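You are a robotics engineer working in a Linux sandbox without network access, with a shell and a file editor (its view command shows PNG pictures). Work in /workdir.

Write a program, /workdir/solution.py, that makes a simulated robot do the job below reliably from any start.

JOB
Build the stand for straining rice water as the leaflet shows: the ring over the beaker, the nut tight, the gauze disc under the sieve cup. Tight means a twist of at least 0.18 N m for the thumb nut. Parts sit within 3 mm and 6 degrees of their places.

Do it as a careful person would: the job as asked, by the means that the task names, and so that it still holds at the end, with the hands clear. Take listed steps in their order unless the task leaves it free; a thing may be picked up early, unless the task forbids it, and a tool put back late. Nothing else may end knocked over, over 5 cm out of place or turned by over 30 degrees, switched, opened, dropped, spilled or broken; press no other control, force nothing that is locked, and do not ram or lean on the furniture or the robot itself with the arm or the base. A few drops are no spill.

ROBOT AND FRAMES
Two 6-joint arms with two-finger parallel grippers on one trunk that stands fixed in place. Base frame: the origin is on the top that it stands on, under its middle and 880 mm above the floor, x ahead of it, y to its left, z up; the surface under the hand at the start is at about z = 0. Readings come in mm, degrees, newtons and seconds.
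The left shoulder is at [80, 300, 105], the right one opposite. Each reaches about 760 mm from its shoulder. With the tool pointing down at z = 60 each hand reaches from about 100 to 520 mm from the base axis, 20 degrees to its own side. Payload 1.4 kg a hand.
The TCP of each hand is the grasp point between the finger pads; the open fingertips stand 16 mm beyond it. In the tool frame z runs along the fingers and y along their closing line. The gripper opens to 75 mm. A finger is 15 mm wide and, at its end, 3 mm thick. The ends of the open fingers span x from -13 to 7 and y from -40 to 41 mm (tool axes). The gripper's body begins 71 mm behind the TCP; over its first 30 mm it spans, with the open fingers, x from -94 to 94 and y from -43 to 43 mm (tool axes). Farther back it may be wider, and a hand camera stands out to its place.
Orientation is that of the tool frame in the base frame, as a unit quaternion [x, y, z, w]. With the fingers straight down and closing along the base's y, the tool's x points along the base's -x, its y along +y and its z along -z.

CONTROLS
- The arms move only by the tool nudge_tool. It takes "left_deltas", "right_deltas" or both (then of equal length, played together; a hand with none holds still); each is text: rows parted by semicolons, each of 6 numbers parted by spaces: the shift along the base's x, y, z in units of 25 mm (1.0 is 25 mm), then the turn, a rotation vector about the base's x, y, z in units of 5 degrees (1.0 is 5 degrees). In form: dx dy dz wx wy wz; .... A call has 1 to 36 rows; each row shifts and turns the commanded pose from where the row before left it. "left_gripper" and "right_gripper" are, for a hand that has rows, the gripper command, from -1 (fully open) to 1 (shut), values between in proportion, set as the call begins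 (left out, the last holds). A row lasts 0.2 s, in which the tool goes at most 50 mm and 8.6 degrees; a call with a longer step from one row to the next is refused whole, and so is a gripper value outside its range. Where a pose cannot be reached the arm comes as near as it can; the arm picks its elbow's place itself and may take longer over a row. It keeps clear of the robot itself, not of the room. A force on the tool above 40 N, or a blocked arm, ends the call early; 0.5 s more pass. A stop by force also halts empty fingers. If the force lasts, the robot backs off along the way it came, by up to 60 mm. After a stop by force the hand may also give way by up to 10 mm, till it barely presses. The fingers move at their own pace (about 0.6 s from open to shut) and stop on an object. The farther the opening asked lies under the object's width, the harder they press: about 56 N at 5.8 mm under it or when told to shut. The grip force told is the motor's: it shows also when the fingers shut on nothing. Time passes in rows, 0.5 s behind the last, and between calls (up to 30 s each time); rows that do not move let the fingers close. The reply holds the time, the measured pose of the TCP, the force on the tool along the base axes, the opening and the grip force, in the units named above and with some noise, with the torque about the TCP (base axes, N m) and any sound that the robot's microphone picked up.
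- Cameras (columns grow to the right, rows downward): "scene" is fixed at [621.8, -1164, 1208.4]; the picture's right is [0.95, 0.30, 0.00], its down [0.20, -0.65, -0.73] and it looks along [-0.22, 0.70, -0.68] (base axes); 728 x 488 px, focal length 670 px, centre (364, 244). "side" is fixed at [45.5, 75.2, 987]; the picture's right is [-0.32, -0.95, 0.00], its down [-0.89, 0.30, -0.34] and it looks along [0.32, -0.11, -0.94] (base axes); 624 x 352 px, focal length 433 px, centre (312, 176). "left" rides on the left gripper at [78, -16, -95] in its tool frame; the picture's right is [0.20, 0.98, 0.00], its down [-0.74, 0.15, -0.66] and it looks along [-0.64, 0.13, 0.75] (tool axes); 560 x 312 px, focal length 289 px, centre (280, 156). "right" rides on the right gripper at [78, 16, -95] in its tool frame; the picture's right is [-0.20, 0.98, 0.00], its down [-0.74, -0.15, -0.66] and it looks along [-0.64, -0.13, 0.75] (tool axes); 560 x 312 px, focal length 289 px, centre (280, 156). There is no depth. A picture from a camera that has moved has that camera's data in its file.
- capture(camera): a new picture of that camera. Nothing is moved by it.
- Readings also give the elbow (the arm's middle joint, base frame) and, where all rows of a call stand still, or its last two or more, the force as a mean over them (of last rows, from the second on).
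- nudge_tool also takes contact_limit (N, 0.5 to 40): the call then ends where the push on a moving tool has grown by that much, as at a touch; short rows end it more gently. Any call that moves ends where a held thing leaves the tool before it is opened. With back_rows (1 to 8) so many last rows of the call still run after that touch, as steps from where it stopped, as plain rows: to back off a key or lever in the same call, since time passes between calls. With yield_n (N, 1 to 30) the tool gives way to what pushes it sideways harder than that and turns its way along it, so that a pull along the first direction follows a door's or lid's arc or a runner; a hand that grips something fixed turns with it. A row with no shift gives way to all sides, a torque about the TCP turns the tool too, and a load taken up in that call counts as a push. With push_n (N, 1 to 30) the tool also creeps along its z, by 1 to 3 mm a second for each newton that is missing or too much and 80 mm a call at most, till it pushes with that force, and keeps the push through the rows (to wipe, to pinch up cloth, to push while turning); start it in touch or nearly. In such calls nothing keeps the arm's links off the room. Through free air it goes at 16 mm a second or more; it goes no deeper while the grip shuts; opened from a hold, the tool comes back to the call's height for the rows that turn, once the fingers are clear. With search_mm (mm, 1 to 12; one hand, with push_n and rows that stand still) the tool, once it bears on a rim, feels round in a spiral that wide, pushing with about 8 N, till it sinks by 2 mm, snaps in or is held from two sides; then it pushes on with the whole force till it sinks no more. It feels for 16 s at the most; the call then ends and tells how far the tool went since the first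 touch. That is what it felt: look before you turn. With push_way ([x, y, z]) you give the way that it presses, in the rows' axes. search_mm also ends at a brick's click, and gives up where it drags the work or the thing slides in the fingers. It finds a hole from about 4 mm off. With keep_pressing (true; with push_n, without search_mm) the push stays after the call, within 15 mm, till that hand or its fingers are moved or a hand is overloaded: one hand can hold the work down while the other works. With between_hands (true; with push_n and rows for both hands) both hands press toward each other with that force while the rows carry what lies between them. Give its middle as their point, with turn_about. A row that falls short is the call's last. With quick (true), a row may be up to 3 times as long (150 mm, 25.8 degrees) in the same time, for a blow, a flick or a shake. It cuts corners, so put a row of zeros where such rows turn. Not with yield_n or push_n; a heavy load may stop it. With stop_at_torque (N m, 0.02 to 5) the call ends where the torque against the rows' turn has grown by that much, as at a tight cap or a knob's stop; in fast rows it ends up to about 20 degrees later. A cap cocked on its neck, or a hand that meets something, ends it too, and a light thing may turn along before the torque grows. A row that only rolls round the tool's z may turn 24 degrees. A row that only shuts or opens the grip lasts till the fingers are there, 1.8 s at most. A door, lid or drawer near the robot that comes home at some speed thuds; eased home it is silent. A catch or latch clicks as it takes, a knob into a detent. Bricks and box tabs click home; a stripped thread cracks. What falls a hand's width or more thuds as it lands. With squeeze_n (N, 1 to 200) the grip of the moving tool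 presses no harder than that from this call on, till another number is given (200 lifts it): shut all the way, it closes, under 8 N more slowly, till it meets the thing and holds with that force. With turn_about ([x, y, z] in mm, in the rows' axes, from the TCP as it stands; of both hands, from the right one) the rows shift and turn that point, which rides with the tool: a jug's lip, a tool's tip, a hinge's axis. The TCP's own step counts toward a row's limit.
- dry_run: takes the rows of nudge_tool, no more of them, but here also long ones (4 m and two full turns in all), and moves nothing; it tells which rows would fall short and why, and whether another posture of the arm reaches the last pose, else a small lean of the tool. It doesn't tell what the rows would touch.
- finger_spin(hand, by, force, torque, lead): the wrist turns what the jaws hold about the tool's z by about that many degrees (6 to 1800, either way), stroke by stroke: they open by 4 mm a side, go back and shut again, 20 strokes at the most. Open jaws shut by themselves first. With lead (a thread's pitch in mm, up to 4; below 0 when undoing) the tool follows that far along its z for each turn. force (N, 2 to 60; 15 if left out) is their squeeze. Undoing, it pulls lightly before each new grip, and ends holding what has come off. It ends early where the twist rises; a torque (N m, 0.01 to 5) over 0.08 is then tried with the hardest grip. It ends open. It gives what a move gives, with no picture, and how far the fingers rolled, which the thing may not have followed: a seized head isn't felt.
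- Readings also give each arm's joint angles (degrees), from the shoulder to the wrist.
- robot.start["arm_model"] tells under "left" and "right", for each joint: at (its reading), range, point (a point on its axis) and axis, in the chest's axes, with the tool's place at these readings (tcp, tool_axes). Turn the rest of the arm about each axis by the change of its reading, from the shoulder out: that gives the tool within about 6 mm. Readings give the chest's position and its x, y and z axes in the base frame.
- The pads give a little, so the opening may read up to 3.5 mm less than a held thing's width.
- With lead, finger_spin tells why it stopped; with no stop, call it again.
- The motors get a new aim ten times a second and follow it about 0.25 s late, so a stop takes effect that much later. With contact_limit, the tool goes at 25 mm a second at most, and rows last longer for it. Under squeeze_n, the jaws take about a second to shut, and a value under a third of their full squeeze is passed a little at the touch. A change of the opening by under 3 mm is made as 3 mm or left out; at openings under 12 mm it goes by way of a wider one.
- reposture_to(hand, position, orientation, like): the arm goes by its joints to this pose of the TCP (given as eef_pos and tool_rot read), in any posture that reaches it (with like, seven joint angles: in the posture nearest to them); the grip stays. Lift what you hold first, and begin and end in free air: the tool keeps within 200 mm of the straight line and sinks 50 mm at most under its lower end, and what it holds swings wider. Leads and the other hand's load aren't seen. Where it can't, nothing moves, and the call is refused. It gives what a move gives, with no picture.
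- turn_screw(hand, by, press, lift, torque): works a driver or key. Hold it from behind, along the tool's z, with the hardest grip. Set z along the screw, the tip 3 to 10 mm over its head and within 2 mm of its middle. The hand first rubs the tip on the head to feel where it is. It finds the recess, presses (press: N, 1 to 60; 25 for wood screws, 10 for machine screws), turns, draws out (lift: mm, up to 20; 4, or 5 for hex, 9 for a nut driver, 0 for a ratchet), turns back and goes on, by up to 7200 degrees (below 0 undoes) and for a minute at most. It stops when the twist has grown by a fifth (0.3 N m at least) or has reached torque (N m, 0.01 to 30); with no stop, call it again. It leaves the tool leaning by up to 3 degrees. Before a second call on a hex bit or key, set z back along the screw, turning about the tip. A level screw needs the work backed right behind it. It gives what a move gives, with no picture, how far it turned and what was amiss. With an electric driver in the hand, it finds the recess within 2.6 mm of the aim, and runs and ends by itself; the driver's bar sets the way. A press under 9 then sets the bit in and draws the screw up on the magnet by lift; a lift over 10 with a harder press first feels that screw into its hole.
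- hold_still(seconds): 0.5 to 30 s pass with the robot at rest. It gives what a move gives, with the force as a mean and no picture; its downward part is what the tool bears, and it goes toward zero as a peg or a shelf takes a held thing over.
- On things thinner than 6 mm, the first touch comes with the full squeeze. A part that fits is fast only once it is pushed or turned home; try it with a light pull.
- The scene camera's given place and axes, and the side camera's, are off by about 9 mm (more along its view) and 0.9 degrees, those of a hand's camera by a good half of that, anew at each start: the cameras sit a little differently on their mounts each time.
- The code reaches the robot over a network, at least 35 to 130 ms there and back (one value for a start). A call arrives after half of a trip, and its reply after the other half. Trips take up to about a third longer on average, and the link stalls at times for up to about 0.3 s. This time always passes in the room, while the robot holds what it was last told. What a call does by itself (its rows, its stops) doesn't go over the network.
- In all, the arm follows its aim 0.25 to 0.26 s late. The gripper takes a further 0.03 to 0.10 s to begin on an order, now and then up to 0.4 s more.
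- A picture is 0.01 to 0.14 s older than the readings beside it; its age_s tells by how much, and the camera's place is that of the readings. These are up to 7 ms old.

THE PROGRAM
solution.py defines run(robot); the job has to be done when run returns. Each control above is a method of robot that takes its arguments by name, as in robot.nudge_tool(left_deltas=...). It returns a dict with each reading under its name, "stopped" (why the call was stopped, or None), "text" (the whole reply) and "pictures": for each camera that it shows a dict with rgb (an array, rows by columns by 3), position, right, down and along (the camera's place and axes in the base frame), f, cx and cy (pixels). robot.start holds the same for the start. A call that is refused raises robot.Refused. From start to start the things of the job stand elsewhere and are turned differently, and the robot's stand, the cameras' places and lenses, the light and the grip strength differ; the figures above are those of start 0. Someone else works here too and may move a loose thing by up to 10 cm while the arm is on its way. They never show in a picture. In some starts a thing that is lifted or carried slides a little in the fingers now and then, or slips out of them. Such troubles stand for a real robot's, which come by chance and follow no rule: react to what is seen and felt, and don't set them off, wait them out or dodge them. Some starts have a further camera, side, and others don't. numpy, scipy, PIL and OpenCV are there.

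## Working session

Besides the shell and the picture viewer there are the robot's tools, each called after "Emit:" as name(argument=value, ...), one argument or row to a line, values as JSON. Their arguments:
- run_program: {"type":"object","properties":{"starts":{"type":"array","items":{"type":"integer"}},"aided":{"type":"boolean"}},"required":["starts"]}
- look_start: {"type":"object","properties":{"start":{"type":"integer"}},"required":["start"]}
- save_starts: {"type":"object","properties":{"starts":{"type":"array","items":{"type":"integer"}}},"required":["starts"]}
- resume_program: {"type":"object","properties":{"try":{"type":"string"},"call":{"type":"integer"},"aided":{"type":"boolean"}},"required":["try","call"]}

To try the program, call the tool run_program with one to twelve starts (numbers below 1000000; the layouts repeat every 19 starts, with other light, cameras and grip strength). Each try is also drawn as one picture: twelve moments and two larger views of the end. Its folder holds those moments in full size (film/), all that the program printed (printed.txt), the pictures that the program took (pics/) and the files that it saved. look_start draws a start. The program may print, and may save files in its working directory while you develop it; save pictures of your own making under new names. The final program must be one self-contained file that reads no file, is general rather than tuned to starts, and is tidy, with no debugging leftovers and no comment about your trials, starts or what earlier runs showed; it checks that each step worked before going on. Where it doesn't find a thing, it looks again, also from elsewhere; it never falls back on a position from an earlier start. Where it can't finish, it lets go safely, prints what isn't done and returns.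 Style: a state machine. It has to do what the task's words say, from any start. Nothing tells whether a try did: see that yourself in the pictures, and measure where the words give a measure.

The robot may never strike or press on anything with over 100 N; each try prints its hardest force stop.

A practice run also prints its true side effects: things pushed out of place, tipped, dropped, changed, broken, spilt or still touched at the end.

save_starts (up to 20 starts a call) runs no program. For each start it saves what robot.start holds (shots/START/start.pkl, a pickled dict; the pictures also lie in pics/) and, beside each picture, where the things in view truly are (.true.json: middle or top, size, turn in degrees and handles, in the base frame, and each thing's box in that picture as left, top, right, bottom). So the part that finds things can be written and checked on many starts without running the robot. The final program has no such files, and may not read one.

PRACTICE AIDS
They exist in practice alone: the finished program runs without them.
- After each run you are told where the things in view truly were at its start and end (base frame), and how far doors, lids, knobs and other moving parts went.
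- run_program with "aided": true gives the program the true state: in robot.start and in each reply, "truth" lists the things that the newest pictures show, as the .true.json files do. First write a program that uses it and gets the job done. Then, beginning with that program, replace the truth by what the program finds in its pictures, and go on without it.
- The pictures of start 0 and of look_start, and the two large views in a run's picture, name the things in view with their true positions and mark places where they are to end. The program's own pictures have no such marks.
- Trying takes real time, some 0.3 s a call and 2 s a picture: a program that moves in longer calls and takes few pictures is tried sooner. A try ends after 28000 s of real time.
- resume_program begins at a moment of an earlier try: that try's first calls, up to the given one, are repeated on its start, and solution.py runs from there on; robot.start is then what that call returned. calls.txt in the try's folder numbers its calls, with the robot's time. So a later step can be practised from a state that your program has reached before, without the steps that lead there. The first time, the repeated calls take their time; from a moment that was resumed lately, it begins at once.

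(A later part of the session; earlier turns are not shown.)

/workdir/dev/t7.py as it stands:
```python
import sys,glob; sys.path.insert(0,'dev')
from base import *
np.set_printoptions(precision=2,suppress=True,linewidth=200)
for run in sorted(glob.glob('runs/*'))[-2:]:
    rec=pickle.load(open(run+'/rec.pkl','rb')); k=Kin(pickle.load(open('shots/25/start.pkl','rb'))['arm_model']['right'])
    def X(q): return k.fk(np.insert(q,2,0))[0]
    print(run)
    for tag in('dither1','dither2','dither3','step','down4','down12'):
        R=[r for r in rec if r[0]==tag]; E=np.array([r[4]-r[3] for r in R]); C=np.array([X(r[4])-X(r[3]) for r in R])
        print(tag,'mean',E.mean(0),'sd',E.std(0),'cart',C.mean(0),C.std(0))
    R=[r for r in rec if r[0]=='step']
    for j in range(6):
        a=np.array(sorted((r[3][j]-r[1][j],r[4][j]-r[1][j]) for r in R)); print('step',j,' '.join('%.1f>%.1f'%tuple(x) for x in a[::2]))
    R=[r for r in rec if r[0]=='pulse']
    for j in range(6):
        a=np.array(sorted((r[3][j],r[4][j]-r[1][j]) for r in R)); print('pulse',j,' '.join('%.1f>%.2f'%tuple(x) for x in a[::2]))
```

```bash
cd /workdir; python3 dev/t7.py
```

```text
runs/009_start25
dither1 mean [-0.47 -1.48  1.55  0.98  0.44  0.68] sd [0.3  0.33 0.39 0.79 0.25 0.31] cart [ -5.29 -10.09   0.84] [3.43 2.47 1.96]
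dither2 mean [-0.79 -1.48  1.63  1.38 -0.08  0.66] sd [0.18 0.52 0.5  0.66 0.38 0.46] cart [ -6.01 -11.99  -0.11] [2.44 3.37 4.26]
dither3 mean [-0.52 -1.55  1.59  1.51  0.21  0.72] sd [0.46 0.41 0.31 0.9  0.2  0.34] cart [ -7.23 -11.41   0.49] [2.4 4.5 3.7]
step mean [-0.02  0.11  0.29  0.03  0.01 -0.05] sd [0.15 0.27 0.38 0.27 0.15 0.13] cart [-0.43 -0.68 -2.42] [1.04 1.07 1.69]
down4 mean [0.23 0.51 0.12 0.54 0.35 0.24] sd [0.08 0.29 0.49 0.22 0.08 0.18] cart [-1.91 -0.56 -4.85] [1.1  0.57 0.72]
down12 mean [0.14 0.39 0.13 0.12 0.18 0.19] sd [0.11 0.18 0.27 0.13 0.14 0.12] cart [-0.67  0.3  -3.6 ] [0.77 0.27 0.71]
step 0 -0.8>-0.8 -0.5>-0.4 -0.4>-0.4 -0.3>-0.4 -0.3>-0.2 -0.2>-0.2 -0.2>-0.1 -0.2>0.1 -0.2>-0.1 -0.0>-0.0 -0.0>0.0 -0.0>0.0 0.1>0.0 0.2>0.1 0.3>0.3 0.4>0.3 0.5>0.3 0.6>0.8 0.7>0.3 0.8>0.6
step 1 -1.8>-1.6 -1.4>-0.9 -0.9>-0.3 -0.8>-1.1 -0.7>-0.4 -0.6>-0.1 -0.5>0.0 -0.3>-0.1 -0.2>-0.0 -0.1>-0.0 -0.0>-0.1 0.2>0.0 0.2>-0.0 0.3>0.1 0.4>0.2 0.6>0.7 0.7>0.6 0.7>0.4 0.8>0.8 1.4>1.4
step 2 -2.6>-2.2 -1.4>-0.9 -1.0>-1.7 -0.9>-0.2 -0.9>-0.9 -0.8>-0.0 -0.6>-0.3 -0.6>-0.0 -0.5>-0.1 -0.4>-0.1 -0.3>-0.7 -0.2>0.1 -0.2>-0.0 -0.1>-0.1 0.0>0.0 0.1>0.8 0.3>1.2 0.5>1.2 0.6>1.0 0.9>1.2
step 3 -3.5>-3.4 -1.7>-2.0 -1.4>-1.6 -1.3>-1.2 -1.2>-1.0 -1.2>-1.1 -1.0>-0.9 -0.9>-1.0 -0.8>-0.0 -0.4>-0.4 -0.0>0.0 0.1>0.0 0.2>0.5 0.2>0.1 0.8>0.6 0.9>0.9 1.5>1.7 2.0>2.6 2.1>2.0 2.6>2.6
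step 4 -2.1>-1.9 -0.9>-0.8 -0.8>-0.7 -0.7>-0.4 -0.5>-0.2 -0.5>-0.4 -0.4>-0.6 -0.2>-0.2 -0.1>-0.0 -0.0>-0.1 0.1>0.1 0.1>0.1 0.1>0.1 0.3>0.3 0.3>0.4 0.5>0.1 0.6>0.4 0.6>0.7 0.8>0.7 0.8>0.7
step 5 -1.4>-1.3 -1.1>-1.3 -0.8>-0.9 -0.4>-0.5 -0.3>-0.2 -0.3>-0.5 -0.2>-0.3 -0.2>-0.1 -0.1>-0.4 -0.1>-0.2 -0.1>-0.1 0.2>0.1 0.3>0.3 0.4>0.3 0.4>0.3 0.6>0.5 0.7>0.7 0.7>0.6 0.8>0.8 0.9>0.9
pulse 0 -2.4>0.05 -2.3>-0.08 -2.3>0.06 -1.9>0.01 -1.6>-0.19 -1.6>0.10 -1.3>0.00 -1.2>0.05 -1.1>0.07 -1.0>-0.06 0.8>-0.01 1.0>-0.11 1.1>-0.01 1.3>0.05 1.4>0.12 1.6>-0.10 1.9>-0.00 2.0>0.01 2.1>0.18 2.3>-0.17
pulse 1 -2.3>-0.41 -2.3>-0.01 -2.2>-0.11 -2.2>-0.32 -1.8>-0.04 -1.8>-0.20 -1.7>0.03 -1.6>-0.07 -1.6>0.05 -1.6>0.04 -1.5>0.09 -1.4>-0.02 -1.2>-0.00 -1.2>-0.04 -1.1>-0.01 -1.0>0.00 -0.9>-0.01 -0.9>-0.05 1.0>0.00 1.7>0.39
pulse 2 -2.4>-0.93 -2.2>-0.18 -2.2>-0.29 -2.1>0.03 -2.0>-0.26 -2.0>-0.44 -1.9>-0.32 -1.8>-0.27 -1.6>-0.06 -1.3>0.05 -1.2>0.00 -1.1>0.05 -1.0>0.10 -0.8>-0.04 1.1>-0.02 1.4>-0.00 1.5>-0.02 1.8>0.60 2.1>-0.01 2.3>1.47
pulse 3 -2.4>-0.82 -2.1>-0.40 -2.0>-0.51 -1.8>-0.08 -1.4>-0.01 -1.3>-0.01 -1.1>0.04 -1.0>0.01 -1.0>-0.03 0.9>0.01 1.2>-0.00 1.2>0.13 1.5>0.20 1.5>0.18 1.6>0.02 1.7>0.24 1.8>0.01 1.9>0.04 2.0>0.06 2.0>0.37
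pulse 4 -2.4>-0.41 -2.2>-0.20 -2.0>-0.09 -1.8>-0.05 -1.4>0.01 -1.4>-0.06 -1.1>0.08 -1.0>-0.11 0.8>-0.00 0.8>0.04 1.0>-0.06 1.1>0.02 1.3>-0.00 1.5>0.01 1.6>0.18 1.9>-0.01 1.9>0.14 2.0>0.13 2.1>0.07 2.3>0.15
pulse 5 -2.3>-0.33 -2.1>-0.33 -1.8>-0.10 -1.7>-0.02 -1.7>-0.32 -1.4>-0.03 -1.0>0.04 -0.9>0.04 0.9>0.01 1.2>0.08 1.3>0.01 1.4>-0.03 1.5>0.03 1.6>0.01 1.7>-0.00 1.9>0.18 2.1>0.26 2.1>0.25 2.2>0.16 2.2>0.33
runs/009_start3
dither1 mean [ 0.08 -1.49  1.82  0.33  0.16  0.98] sd [0.3  0.33 0.39 0.79 0.25 0.31] cart [-7.16 -5.07  0.16] [3.43 2.47 1.96]
dither2 mean [-0.25 -1.48  1.9   0.73 -0.35  0.97] sd [0.18 0.52 0.5  0.66 0.38 0.46] cart [-7.87 -6.97 -0.79] [2.44 3.37 4.26]
dither3 mean [ 0.03 -1.56  1.85  0.86 -0.07  1.03] sd [0.46 0.41 0.31 0.9  0.2  0.34] cart [-9.09 -6.39 -0.19] [2.4 4.5 3.7]
step mean [ 0.05  0.22  0.21 -0.04  0.04 -0.03] sd [0.15 0.31 0.45 0.29 0.29 0.22] cart [-0.25  0.1  -2.66] [1.53 1.19 1.41]
down4 mean [-0.05  0.62 -0.06  0.36  0.53  0.15] sd [0.17 0.34 0.6  0.35 0.09 0.19] cart [ 0.87 -1.6  -4.45] [0.96 1.55 1.6 ]
down12 mean [ 0.1   0.35  0.05 -0.11  0.58  0.13] sd [0.14 0.2  0.39 0.21 0.2  0.12] cart [ 1.17 -0.1  -2.65] [0.79 0.52 0.89]
step 0 -0.9>-1.1 -0.6>-0.2 -0.5>-0.5 -0.4>-0.4 -0.4>-0.3 -0.4>-0.1 -0.3>-0.5 -0.3>-0.3 -0.2>-0.1 -0.1>0.1 -0.1>0.0 -0.1>0.0 -0.0>-0.1 -0.0>0.2 0.2>0.1 0.2>0.1 0.4>0.5 0.5>0.6 0.7>0.7 0.7>0.6
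step 1 -1.6>-0.8 -1.6>-1.6 -1.3>-0.3 -1.1>-0.1 -0.8>-0.1 -0.7>-0.0 -0.7>-0.5 -0.4>-0.2 -0.3>0.0 -0.3>-0.0 -0.2>-0.0 -0.2>-0.0 -0.1>-0.0 0.2>-0.0 0.3>0.1 0.5>0.2 0.7>0.9 0.9>1.0 1.0>1.0 1.2>1.1
step 2 -2.9>-2.5 -1.5>-0.9 -1.1>-0.5 -0.8>-0.4 -0.8>0.0 -0.7>-0.2 -0.7>-1.5 -0.5>-0.0 -0.5>-0.1 -0.3>-0.2 -0.2>0.1 -0.1>-0.0 -0.0>0.0 0.0>-0.1 0.1>0.4 0.2>0.7 0.3>0.6 0.6>0.9 0.7>-0.0 1.7>2.1
step 3 -3.2>-3.3 -1.8>-1.8 -1.6>-1.8 -1.4>-1.8 -1.0>-1.3 -0.9>-1.2 -0.9>-1.3 -0.5>-0.5 -0.3>-0.7 -0.3>-0.0 -0.3>-0.2 -0.2>-0.1 0.0>0.5 0.1>-0.0 0.5>0.5 1.4>1.1 1.7>1.5 1.9>1.6 2.1>2.5 2.8>3.0
step 4 -1.9>-1.3 -0.8>-0.5 -0.6>-0.3 -0.5>-0.1 -0.5>-0.2 -0.4>-0.1 -0.3>-0.1 -0.2>-0.1 -0.2>0.1 -0.0>0.1 0.0>-0.0 0.1>0.1 0.1>0.2 0.3>0.4 0.3>0.0 0.4>0.2 0.4>0.2 0.4>0.2 0.6>0.1 0.6>0.2
step 5 -1.7>-1.7 -1.3>-0.9 -1.0>-0.8 -0.8>-0.9 -0.6>-0.5 -0.2>-0.4 -0.2>-0.0 -0.2>-0.1 -0.0>-0.4 -0.0>-0.4 0.1>0.2 0.2>0.3 0.2>-0.1 0.4>0.2 0.5>0.4 0.5>0.3 0.7>0.4 0.7>0.3 0.8>0.8 1.0>0.7
pulse 0 -2.4>0.01 -2.3>-0.09 -2.3>-0.14 -2.2>-0.02 -2.0>-0.24 -1.9>-0.02 -1.6>0.04 -1.6>-0.24 -1.5>0.08 -1.3>0.06 -1.2>-0.16 -1.1>-0.09 -1.1>0.01 -0.9>-0.01 1.0>0.06 1.1>-0.02 1.3>0.14 1.6>0.14 1.9>0.09 2.1>0.21
pulse 1 -2.3>-0.05 -2.3>-0.52 -2.2>-0.31 -2.2>-0.01 -1.8>-0.10 -1.8>0.02 -1.6>-0.01 -1.6>-0.03 -1.5>0.01 -1.4>-0.04 -1.2>0.01 -1.2>0.02 -1.1>-0.02 -1.0>0.01 -0.9>-0.01 -0.9>0.04 1.0>0.03 1.4>0.03 1.6>0.12 1.8>0.50
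pulse 2 -2.4>-0.00 -2.2>-0.72 -2.2>-0.41 -2.0>-0.26 -2.0>-0.01 -2.0>-0.14 -1.8>-0.04 -1.8>-0.04 -1.6>-0.67 -1.4>-0.03 -1.2>-0.00 -1.2>0.03 -1.1>0.00 -0.9>-0.00 -0.8>0.02 1.0>0.17 1.5>0.12 2.1>0.11 2.1>0.43 2.3>0.91
pulse 3 -2.1>-0.36 -2.1>-0.65 -2.0>-0.42 -1.8>-0.10 -1.7>-0.06 -1.4>-0.23 -1.1>0.06 -1.0>0.00 -1.0>-0.03 0.9>0.02 1.1>0.05 1.2>-0.02 1.3>0.03 1.5>-0.00 1.6>-0.01 1.7>0.35 1.8>0.03 1.9>0.33 2.0>0.45 2.2>0.74
pulse 4 -2.4>-0.07 -2.2>-0.01 -2.0>-0.12 -1.8>-0.03 -1.4>-0.02 -1.4>-0.02 -1.1>0.05 -1.0>-0.00 0.8>-0.01 0.8>-0.01 1.0>-0.03 1.1>0.06 1.3>-0.06 1.5>-0.05 1.6>0.06 1.9>-0.02 1.9>0.08 2.0>0.13 2.1>0.05 2.3>0.07
pulse 5 -2.3>-0.25 -2.1>-0.29 -1.8>-0.26 -1.7>-0.18 -1.7>-0.10 -1.4>0.01 -1.0>-0.16 -0.9>0.01 0.9>0.06 1.2>0.04 1.3>0.06 1.4>0.03 1.5>0.06 1.6>0.05 1.7>-0.00 1.9>0.18 2.1>0.09 2.1>0.21 2.2>0.19 2.2>0.32
```

```bash
cd /workdir && ls && ls dev runs && wc -l dev/*.py && cat dev/base.py
```

```text
dev
pics
runs
shots
solution.py
start0
tools_sum.py
v
dev:
BA005.pkl
T005.pkl
base.py
crop.py
fake.py
kin.py
model0.py
mont.py
plan1.py
rz.py
t1.py
t2.py
t3.py
t4.py
t5.py
t6.py
t7.py
vis0.py

runs:
003_start6
004_start25
005_start25
006_start25
007_start25
008_start25
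008_start3
009_start25
009_start3
   79 dev/base.py
   13 dev/crop.py
    6 dev/fake.py
   37 dev/kin.py
   26 dev/model0.py
   15 dev/mont.py
    9 dev/plan1.py
   44 dev/rz.py
    8 dev/t1.py
   16 dev/t2.py
    9 dev/t3.py
   15 dev/t4.py
   52 dev/t5.py
   19 dev/t6.py
   16 dev/t7.py
   92 dev/vis0.py
  456 total
import numpy as np, pickle
from scipy.spatial.transform import Rotation as Rot
class Kin:
    def __init__(s, m, chest=(0,0,105.)):
        s.at=np.array(m['at']); s.rng=np.array(m['range']); s.pt=np.array(m['point'])+chest; s.ax=np.array(m['axis'])
        s.tcp=np.array(m['tcp'])+chest; s.R=np.array(m['tool_axes']).T
        s.idx=[0,1,3,4,5,6]
    def fk(s,q):
        R=np.eye(3); t=np.zeros(3); axes=[];pts=[]
        for i in s.idx:
            a=s.ax[i]/np.linalg.norm(s.ax[i])
            axes.append(R@a); pts.append(R@s.pt[i]+t)
            Ri=Rot.from_rotvec(a*np.radians(q[i]-s.at[i])).as_matrix()
            t=t+R@(s.pt[i]-Ri@s.pt[i]); R=R@Ri
        return R@s.tcp+t, R@s.R, np.array(axes), np.array(pts)
    def ik(s,p,Rt,q0=None):
        q=np.array(s.at if q0 is None else q0,float)
        for it in range(100):
            x,R,ax,pt=s.fk(q)
            e=np.r_[p-x,200*Rot.from_matrix(Rt@R.T).as_rotvec()]
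            if np.linalg.norm(e)<0.05: break
            J=np.c_[np.cross(ax,x-pt),200*ax].T
            d=np.linalg.solve(J.T@J+25*np.eye(6),J.T@e)
            d*=min(1,0.3/np.abs(d).max())
            q[s.idx]+=np.degrees(d)
        return q,np.linalg.norm(e)
    def ok(s,p,R,m=2):
        q,e=s.ik(np.array(p,float),R)
        i=s.idx
        return e<1 and np.all(q[i]>=s.rng[i,0]+m) and np.all(q[i]<=s.rng[i,1]-m) and q[3]<150
DOWN=np.diag([-1.,1,-1])
def tool(yaw=0,pitch=0,roll=0):
    return Rot.from_euler('z',yaw,degrees=True).as_matrix()@Rot.from_euler('y',-pitch,degrees=True).as_matrix()@Rot.from_euler('x',roll,degrees=True).as_matrix()@DOWN
def viewpose(h,P,yaw,pitch,dist,roll=0):
    R=tool(yaw,pitch,roll); sg=1 if h=='left' else -1
    a=R@np.array([-.64,.13*sg,.75])
    return np.array(P)-a*dist,R
class Drv:
    def __init__(s,robot):
        s.r=robot; s.log=[]; s.last=robot.start
        s.kin={h:Kin(robot.start['arm_model'][h]) for h in('left','right')}
        s.cmd={h:(np.array(robot.start[h+'_eef_pos']),Rot.from_quat(robot.start[h+'_tool_rot']).as_matrix()) for h in('left','right')}
    def note(s,h,r,tag=''):
        p,R=s.cmd[h]; s.last=r
        print(tag,h,'cmd',np.round(p,1),'d',np.round(r[h+'_eef_pos']-p,1),'dR',np.round(Rot.from_matrix(Rot.from_quat(r[h+'_tool_rot']).as_matrix()@R.T).as_rotvec(degrees=True),1),r['stopped'],r['t'],'F',r[h+'_force'],'w',r[h+'_gripper_width'])
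        s.log.append(dict({k:v for k,v in r.items() if k!='pictures'},cmd=dict(s.cmd),tag=tag))
    def go(s,h,p,R,step=30,tag='',**kw):
        p=np.array(p,float); p0,R0=s.cmd[h]
        if not s.kin[h].ok(p,R): print('unreachable',p); return None
        w=Rot.from_matrix(R@R0.T).as_rotvec(degrees=True); d=p-p0
        n=int(max(1,np.ceil(np.linalg.norm(d)/step),np.ceil(np.linalg.norm(w)/7)))
        rows=';'.join([' '.join('%.4f'%v for v in np.r_[d/n/25,w/n/5])]*n)
        r=s.r.nudge_tool(**{h+'_deltas':rows},**kw); s.cmd[h]=(p,R); s.note(h,r,tag)
        return r
    def rep(s,h,p,R):
        p=np.array(p,float)
        if not s.kin[h].ok(p,R): print('unreachable',p); return None
        try: r=s.r.reposture_to(hand=h,position=list(map(float,p)),orientation=list(map(float,Rot.from_matrix(R).as_quat())))
        except s.r.Refused as e: print('refused',e); return None
        s.cmd[h]=(p,R); s.note(h,r,'rep'); return r
    def cap(s,c):
        r=s.r.capture(camera=c)
        s.log.append(dict(pic=r['pictures'][c],cam=c,truth=r.get('truth'),state={k:v for k,v in s.last.items() if k not in('pictures','arm_model')}))
        return r['pictures'][c]
    def save(s): pickle.dump(s.log,open('log.pkl','wb'))
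class JDrv(Drv):
    def meas(s,h,r):
        k=s.kin[h]; qa=np.array(r[h+'_joint angles']); x,R,ax,pt=k.fk(qa)
        e=np.r_[np.array(r[h+'_eef_pos'])-x,Rot.from_matrix(Rot.from_quat(r[h+'_tool_rot']).as_matrix()@R.T).as_rotvec()]
        J=np.c_[np.cross(ax,x-pt),ax].T; W=np.r_[[1/.15]*3,[1/.0012]*3]; A=J*W[:,None]
        d=np.linalg.solve(A.T@A+np.eye(6)/.002**2,A.T@(W*e)); return qa[k.idx]+np.degrees(d)
    def play(s,h,qs,**kw):
        k=s.kin[h]; rows=[]; p0,R0=s.cmd[h]
        for q6 in qs:
            q=np.zeros(7); q[k.idx]=q6; p,R,_,_=k.fk(q); R=Rot.from_matrix(R).as_matrix()
            rows.append(' '.join('%.5f'%v for v in np.r_[(p-p0)/25,Rot.from_matrix(R@R0.T).as_rotvec(degrees=True)/5])); p0,R0=p,R
        r=s.r.nudge_tool(**{h+'_deltas':';'.join(rows)},**kw); s.cmd[h]=(p0,R0); s.last=r
        if r['stopped']: print('STOP',r['stopped'])
        return r
```

```bash
cd /workdir && cat dev/vis0.py && cat dev/model0.py
```

```text
import numpy as np, cv2
from scipy.spatial.transform import Rotation as Rot
def pose(p=(0,0,0),R=None):
    T=np.eye(4); T[:3,3]=p
    if R is not None: T[:3,:3]=R
    return T
def rz(d): return Rot.from_euler('z',d,degrees=True).as_matrix()
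def place(T,X): return X@T[:3,:3].T+T[:3,3]
def moved(T,d):
    return pose(T[:3,3]+d[:3],Rot.from_rotvec(d[3:]).as_matrix()@T[:3,:3])
def lathe(profile,at=(0,0),n=48):
    a=(np.arange(n)+.5)*2*np.pi/n; k=1/np.cos(np.pi/n) if n==4 else 1.001
    return np.array([np.c_[at[0]+k*r*np.cos(a),at[1]+k*r*np.sin(a),np.full(n,z)] for r,z in profile])
def prism(outline,z0,z1):
    o=np.array(outline,float); c=np.tile(o.mean(0),(len(o),1)); 
    return np.array([np.c_[q,np.full(len(o),z)] for q,z in((c,z0),(o,z0),(o,z1),(c,z1))])
def box(x0,x1,y0,y1,z0,z1): return prism([(x1,y1),(x0,y1),(x0,y0),(x1,y0)],z0,z1)
class Shape:
    def __init__(s,*solids):
        V=[];Q=[];E=[];nv=nq=0
        for g in solids:
            m,n=g.shape[:2]; v=nv+np.arange(m*n).reshape(m,n); w=np.roll(v,-1,1); q=nq+np.arange((m-1)*n).reshape(m-1,n)
            V.append(g.reshape(-1,3)); Q.append(np.stack([v[:-1],w[:-1],w[1:],v[1:]],-1).reshape(-1,4))
            E.append(np.stack([v[1:-1],w[1:-1],q[:-1],q[1:]],-1).reshape(-1,4))
            E.append(np.stack([v[1:],v[:-1],np.roll(q,1,1),q],-1).reshape(-1,4)[:,[1,0,3,2]])
            nv+=m*n; nq+=(m-1)*n
        s.V=np.vstack(V); s.Q=np.vstack(Q); s.E=np.vstack(E)
        c=s.V[s.Q]; N=np.cross(c[:,2]-c[:,0],c[:,3]-c[:,1]); s.N=N/np.maximum(np.linalg.norm(N,axis=1,keepdims=True),1e-9)
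        s.C=c.mean(1); s.sharp=(s.N[s.E[:,2]]*s.N[s.E[:,3]]).sum(1)<.88
class Cam:
    def __init__(s,pic):
        R=np.array([pic['right'],pic['down'],pic['along']]).T; s.T=pose(pic['position'],Rot.from_matrix(R).as_matrix()); s.T0=s.T.copy()
        s.f=pic['f']; s.c=np.array([pic['cx']-.5,pic['cy']-.5]); s.rgb=pic['rgb']; s.img=cv2.GaussianBlur(pic['rgb'].astype(np.float32),(0,0),.6)
        s.h,s.w=s.rgb.shape[:2]
    def local(s,X): return (X-s.T[:3,3])@s.T[:3,:3]
    def px(s,X):
        x=s.local(X); return x[...,:2]/np.maximum(x[...,2:],1e-3)*s.f+s.c
def cast(cam,items,uv):
    best=np.full(len(uv),np.inf); who=np.full(len(uv),-1); ray=np.c_[(uv-cam.c)/cam.f,np.ones(len(uv))]
    for k,(sh,T) in enumerate(items):
        M=np.linalg.inv(cam.T)@T; v=place(M,sh.V); N=sh.N@M[:3,:3].T; d=(N*place(M,sh.C)).sum(1)
        c=v[sh.Q]; use=(d<0)&(c[...,2].max(1)>5); c,N,d=c[use],N[use],d[use]
        p=c[...,:2]/np.maximum(c[...,2:],1e-3); lo,hi=p.min(1),p.max(1)
        i,j=np.nonzero((ray[:,None,0]>=lo[:,0])&(ray[:,None,0]<=hi[:,0])&(ray[:,None,1]>=lo[:,1])&(ray[:,None,1]<=hi[:,1]))
        inside=((np.cross(c,np.roll(c,-1,1))[j]*ray[i,None]).sum(2)<=1e-9).all(1); i,j=i[inside],j[inside]
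        z=d[j]/np.minimum((N[j]*ray[i]).sum(1),-1e-9); t=np.full(len(uv),np.inf); np.minimum.at(t,i,z)
        who[t<best]=k; best=np.minimum(best,t)
    return best,who
def contour(cam,items,k,gap=5.):
    sh,T=items[k]; eye=place(np.linalg.inv(T),cam.T[:3,3]); front=((eye-sh.C)*sh.N).sum(1)>0
    fa,fb=front[sh.E[:,2]],front[sh.E[:,3]]; use=(fa!=fb)|(fa&fb&sh.sharp)
    E=sh.E[use].copy(); sil=(fa!=fb)[use]; flip=(~fa)[use]; E[flip,:2]=E[flip,1::-1]
    a,b=place(T,sh.V[E[:,0]]),place(T,sh.V[E[:,1]])
    dist=np.minimum(np.linalg.norm((a+b)/2-cam.T[:3,3],axis=1),1e4)
    L=np.minimum(np.linalg.norm(cam.px(a)-cam.px(b),axis=1),np.linalg.norm(a-b,axis=1)*cam.f/dist*1.3)
    cum=np.r_[0,np.cumsum(L)]; s=np.arange(gap/2,cum[-1],gap); e=np.searchsorted(cum,s)-1; t=(s-cum[e])/L[e]
    X=a[e]+t[:,None]*(b-a)[e]; uv=cam.px(X); z=cam.local(X)[:,2]; tan=cam.px(X+1e-3*(b-a)[e])-uv
    n=np.c_[tan[:,1],-tan[:,0]]/np.maximum(np.linalg.norm(tan,axis=1,keepdims=True),1e-12)
    ok=(z>20)&(uv>3).all(1)&(uv<[cam.w-4,cam.h-4]).all(1); idx=np.nonzero(ok)[0]
    depth,_=cast(cam,items,uv[idx]+.15*n[idx]*sil[e][idx,None]); idx=idx[depth>z[idx]-1.]
    return dict(X=X[idx],uv=uv[idx],n=n[idx],sil=sil[e][idx],ia=E[e[idx],0],ib=E[e[idx],1],t=t[idx])
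def profiles(img,uv,n,R):
    s=np.arange(-R,R+.01,.5,dtype=np.float32); tan=np.c_[-n[:,1],n[:,0]]; out=0
    for o in(-1.2,0,1.2):
        p=(uv[:,None]+o*tan[:,None]+s[None,:,None]*n[:,None]).astype(np.float32)
        out=out+cv2.remap(img,p[...,0],p[...,1],cv2.INTER_LINEAR,borderMode=cv2.BORDER_REPLICATE)/3
    return s,out
def peaks(s,g,w=None,m=4):
    l,c,r=g[:,:-2],g[:,1:-1],g[:,2:]; top=(c>l)&(c>=r); off=.25*(l-r)/np.minimum(l-2*c+r,-1e-6)
    q=np.where(top,c**2/(c**2+8**2)*(1 if w is None else w[:,1:-1]),0); j=np.argsort(-q,1)[:,:m]
    return np.take_along_axis(s[1:-1]+off,j,1),np.take_along_axis(q,j,1)
def edges(cam,c,R):
    s,p=profiles(cam.img,c['uv'],c['n'],R+2); g=np.linalg.norm(p[:,2:]-p[:,:-2],axis=2)
    return peaks(s[1:-1],g,m=int(min(8,2+R/4)))
def jac(cam,X,n,o):
    x=cam.local(X); g=np.c_[n,-(n*x[:,:2]).sum(1)/x[:,2]]*(cam.f/x[:,2:]); g=g@cam.T[:3,:3].T
    return np.c_[g,np.cross(X-o,g)]
def solve(J,S,W,mu,K,scales,rng,gain=.15):
    # unit normal prior about mu
    D=J.shape[1]; x=np.zeros((K,D)); x[1:]=mu+rng.normal(size=(K-1,D)); JJ=(J[:,:,None]*J[:,None,:]).reshape(len(J),-1)
    for sg in scales:
        r=S[None]-(x@J.T)[...,None]; k=W*np.exp(-.5*(r/sg)**2); t=k.sum(2)
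        w=t/(t+.2)*gain/sg**2; res=(k*r).sum(2)/(t+1e-9)
        H=(w@JJ).reshape(len(x),D,D)+np.eye(D); x=x+np.linalg.solve(H,((w*res)@J+mu-x)[...,None])[...,0]
    r=S[None]-(x@J.T)[...,None]; k=(W*np.exp(-.5*(r/max(sg,1.))**2)).max(2)
    sc=gain*2*k.sum(1)-.5*((x-mu)**2).sum(1); b=np.argmax(sc)
    return x[b],k[b],H[b]
def draw(cam,items,ks=None,scale=2,flip=True,col=(0,255,255)):
    im=cv2.resize(cam.rgb,None,fx=scale,fy=scale,interpolation=cv2.INTER_CUBIC)
    for k in (range(len(items)) if ks is None else ks):
        for u in contour(cam,items,k,2.5)['uv']: im[int((u[1]+.5)*scale),int((u[0]+.5)*scale)]=col
    return np.ascontiguousarray(im[::-1,::-1]) if flip else im
from vis0 import *
P0=dict(pz=14,sy=50,so=18,si=11.6,sc=2.4,scz=3,by=-23,bo=30,bi=25.5,bz=20,
 ph=124,tw=7,tz=143,sr=3, ho=17,hz=22,
 hub=15,hi=7.6,nk=10,nz=8,rz=10,ri=31,rc=2,
 cz=56,ci=37,ld=66,lr=30,
 uo=41.5,ui=39,uz=8,ul=33,hw=10,hz0=26,hz1=32,hl=78,hn=6,
 lr_=43,lz0=6,lz1=9,lz2=17,lk=9, dr=34,dz=4,di=29,dk=6, nr=13.7,nh=3.3,nt=15.5, so_=39,sz0=47,sz1=56)
def shapes(p):
    class A: pass
    a=A(); a.__dict__.update(p); S={}
    S['board']=Shape(box(-150,150,-210,210,0,12))
    S['holder']=Shape(lathe([(a.ho,0),(a.ho,a.hz),(12,a.hz),(12,0)],n=4))
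    S['foot']=Shape(box(-45,45,-75,75,0,a.pz),lathe([(a.so+1,a.pz),(a.so,a.pz),(a.so,56),(a.si+a.sc,56),(a.si,56-a.scz),(a.si,a.pz)],(0,a.sy),4),lathe([(a.bo+1,a.pz),(a.bo,a.pz),(a.bo,a.bz),(a.bi,a.bz),(a.bi,a.pz),(a.bi-1,a.pz)],(0,a.by)))
    S['post']=Shape(lathe([(0,0),(11,0),(11,a.ph),(a.tw,a.ph),(a.tw,a.tz),(0,a.tz)],n=4),lathe([(a.sr,a.tz),(a.sr,158),(0,158)],n=16))
    L=127-39-a.hub
    S['ring']=Shape(lathe([(a.hi,0),(a.hub,0),(a.hub,20),(a.hi,20),(a.hi,0)],(0,63.5-a.hub),4),box(-a.nk,a.nk,63.5-a.hub-L+36,63.5-2*a.hub+1,0,a.nz),lathe([(a.ri,0),(39,0),(39,a.rz),(a.ri+a.rc,a.rz),(a.ri,a.rz-a.rc),(a.ri,0)],(0,-24.5)))
    S['cone']=Shape(lathe([(0,0),(5,0),(6,18),(30,48),(30,a.cz),(39,a.cz),(39,92),(a.ci,92),(a.ci,a.ld),(a.lr,a.ld),(a.lr,50),(0,20)]))
    S['stand']=Shape(lathe([(31,a.sz0),(a.so_,a.sz0),(a.so_,a.sz1),(31,a.sz1)]))
    S['cup']=Shape(lathe([(0,0),(a.ul,0),(a.ul,a.uz),(a.uo,a.uz),(a.uo,34),(a.ui,34),(a.ui,12),(31,11),(31,2),(0,2)]),prism([(85.5,a.hn),(a.hl,a.hw),(40,a.hw),(40,-a.hw),(a.hl,-a.hw),(85.5,-a.hn)],a.hz0,a.hz1))
    S['lid']=Shape(lathe([(0,0),(36,0),(36,a.lz0),(a.lr_,a.lz0),(a.lr_,a.lz1),(a.lk,a.lz2),(a.lk,31),(0,31)]))
    S['disc']=Shape(lathe([(0,0),(a.dr,0),(a.dr,a.dz),(a.di,a.dz),(a.di,1),(a.dk,1),(a.dk,18),(0,18)]))
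    S['nut']=Shape(lathe([(a.nh,0),(a.nr,0),(a.nr,a.nt),(a.nh,a.nt),(a.nh,0)]))
    return S
POS=dict(board=(385,-5,0),holder=(503,35,12),foot=(405,-5,12),post=(503,35,12),ring=(285,-5,20),cone=(490,150,14),stand=(490,150,14),cup=(393,-157,12),lid=(285,-157,12),disc=(386,133,12),nut=(524,-59,12))
def items(p):
    S=shapes(p); return [(S[k],pose(POS[k])) for k in POS]
```

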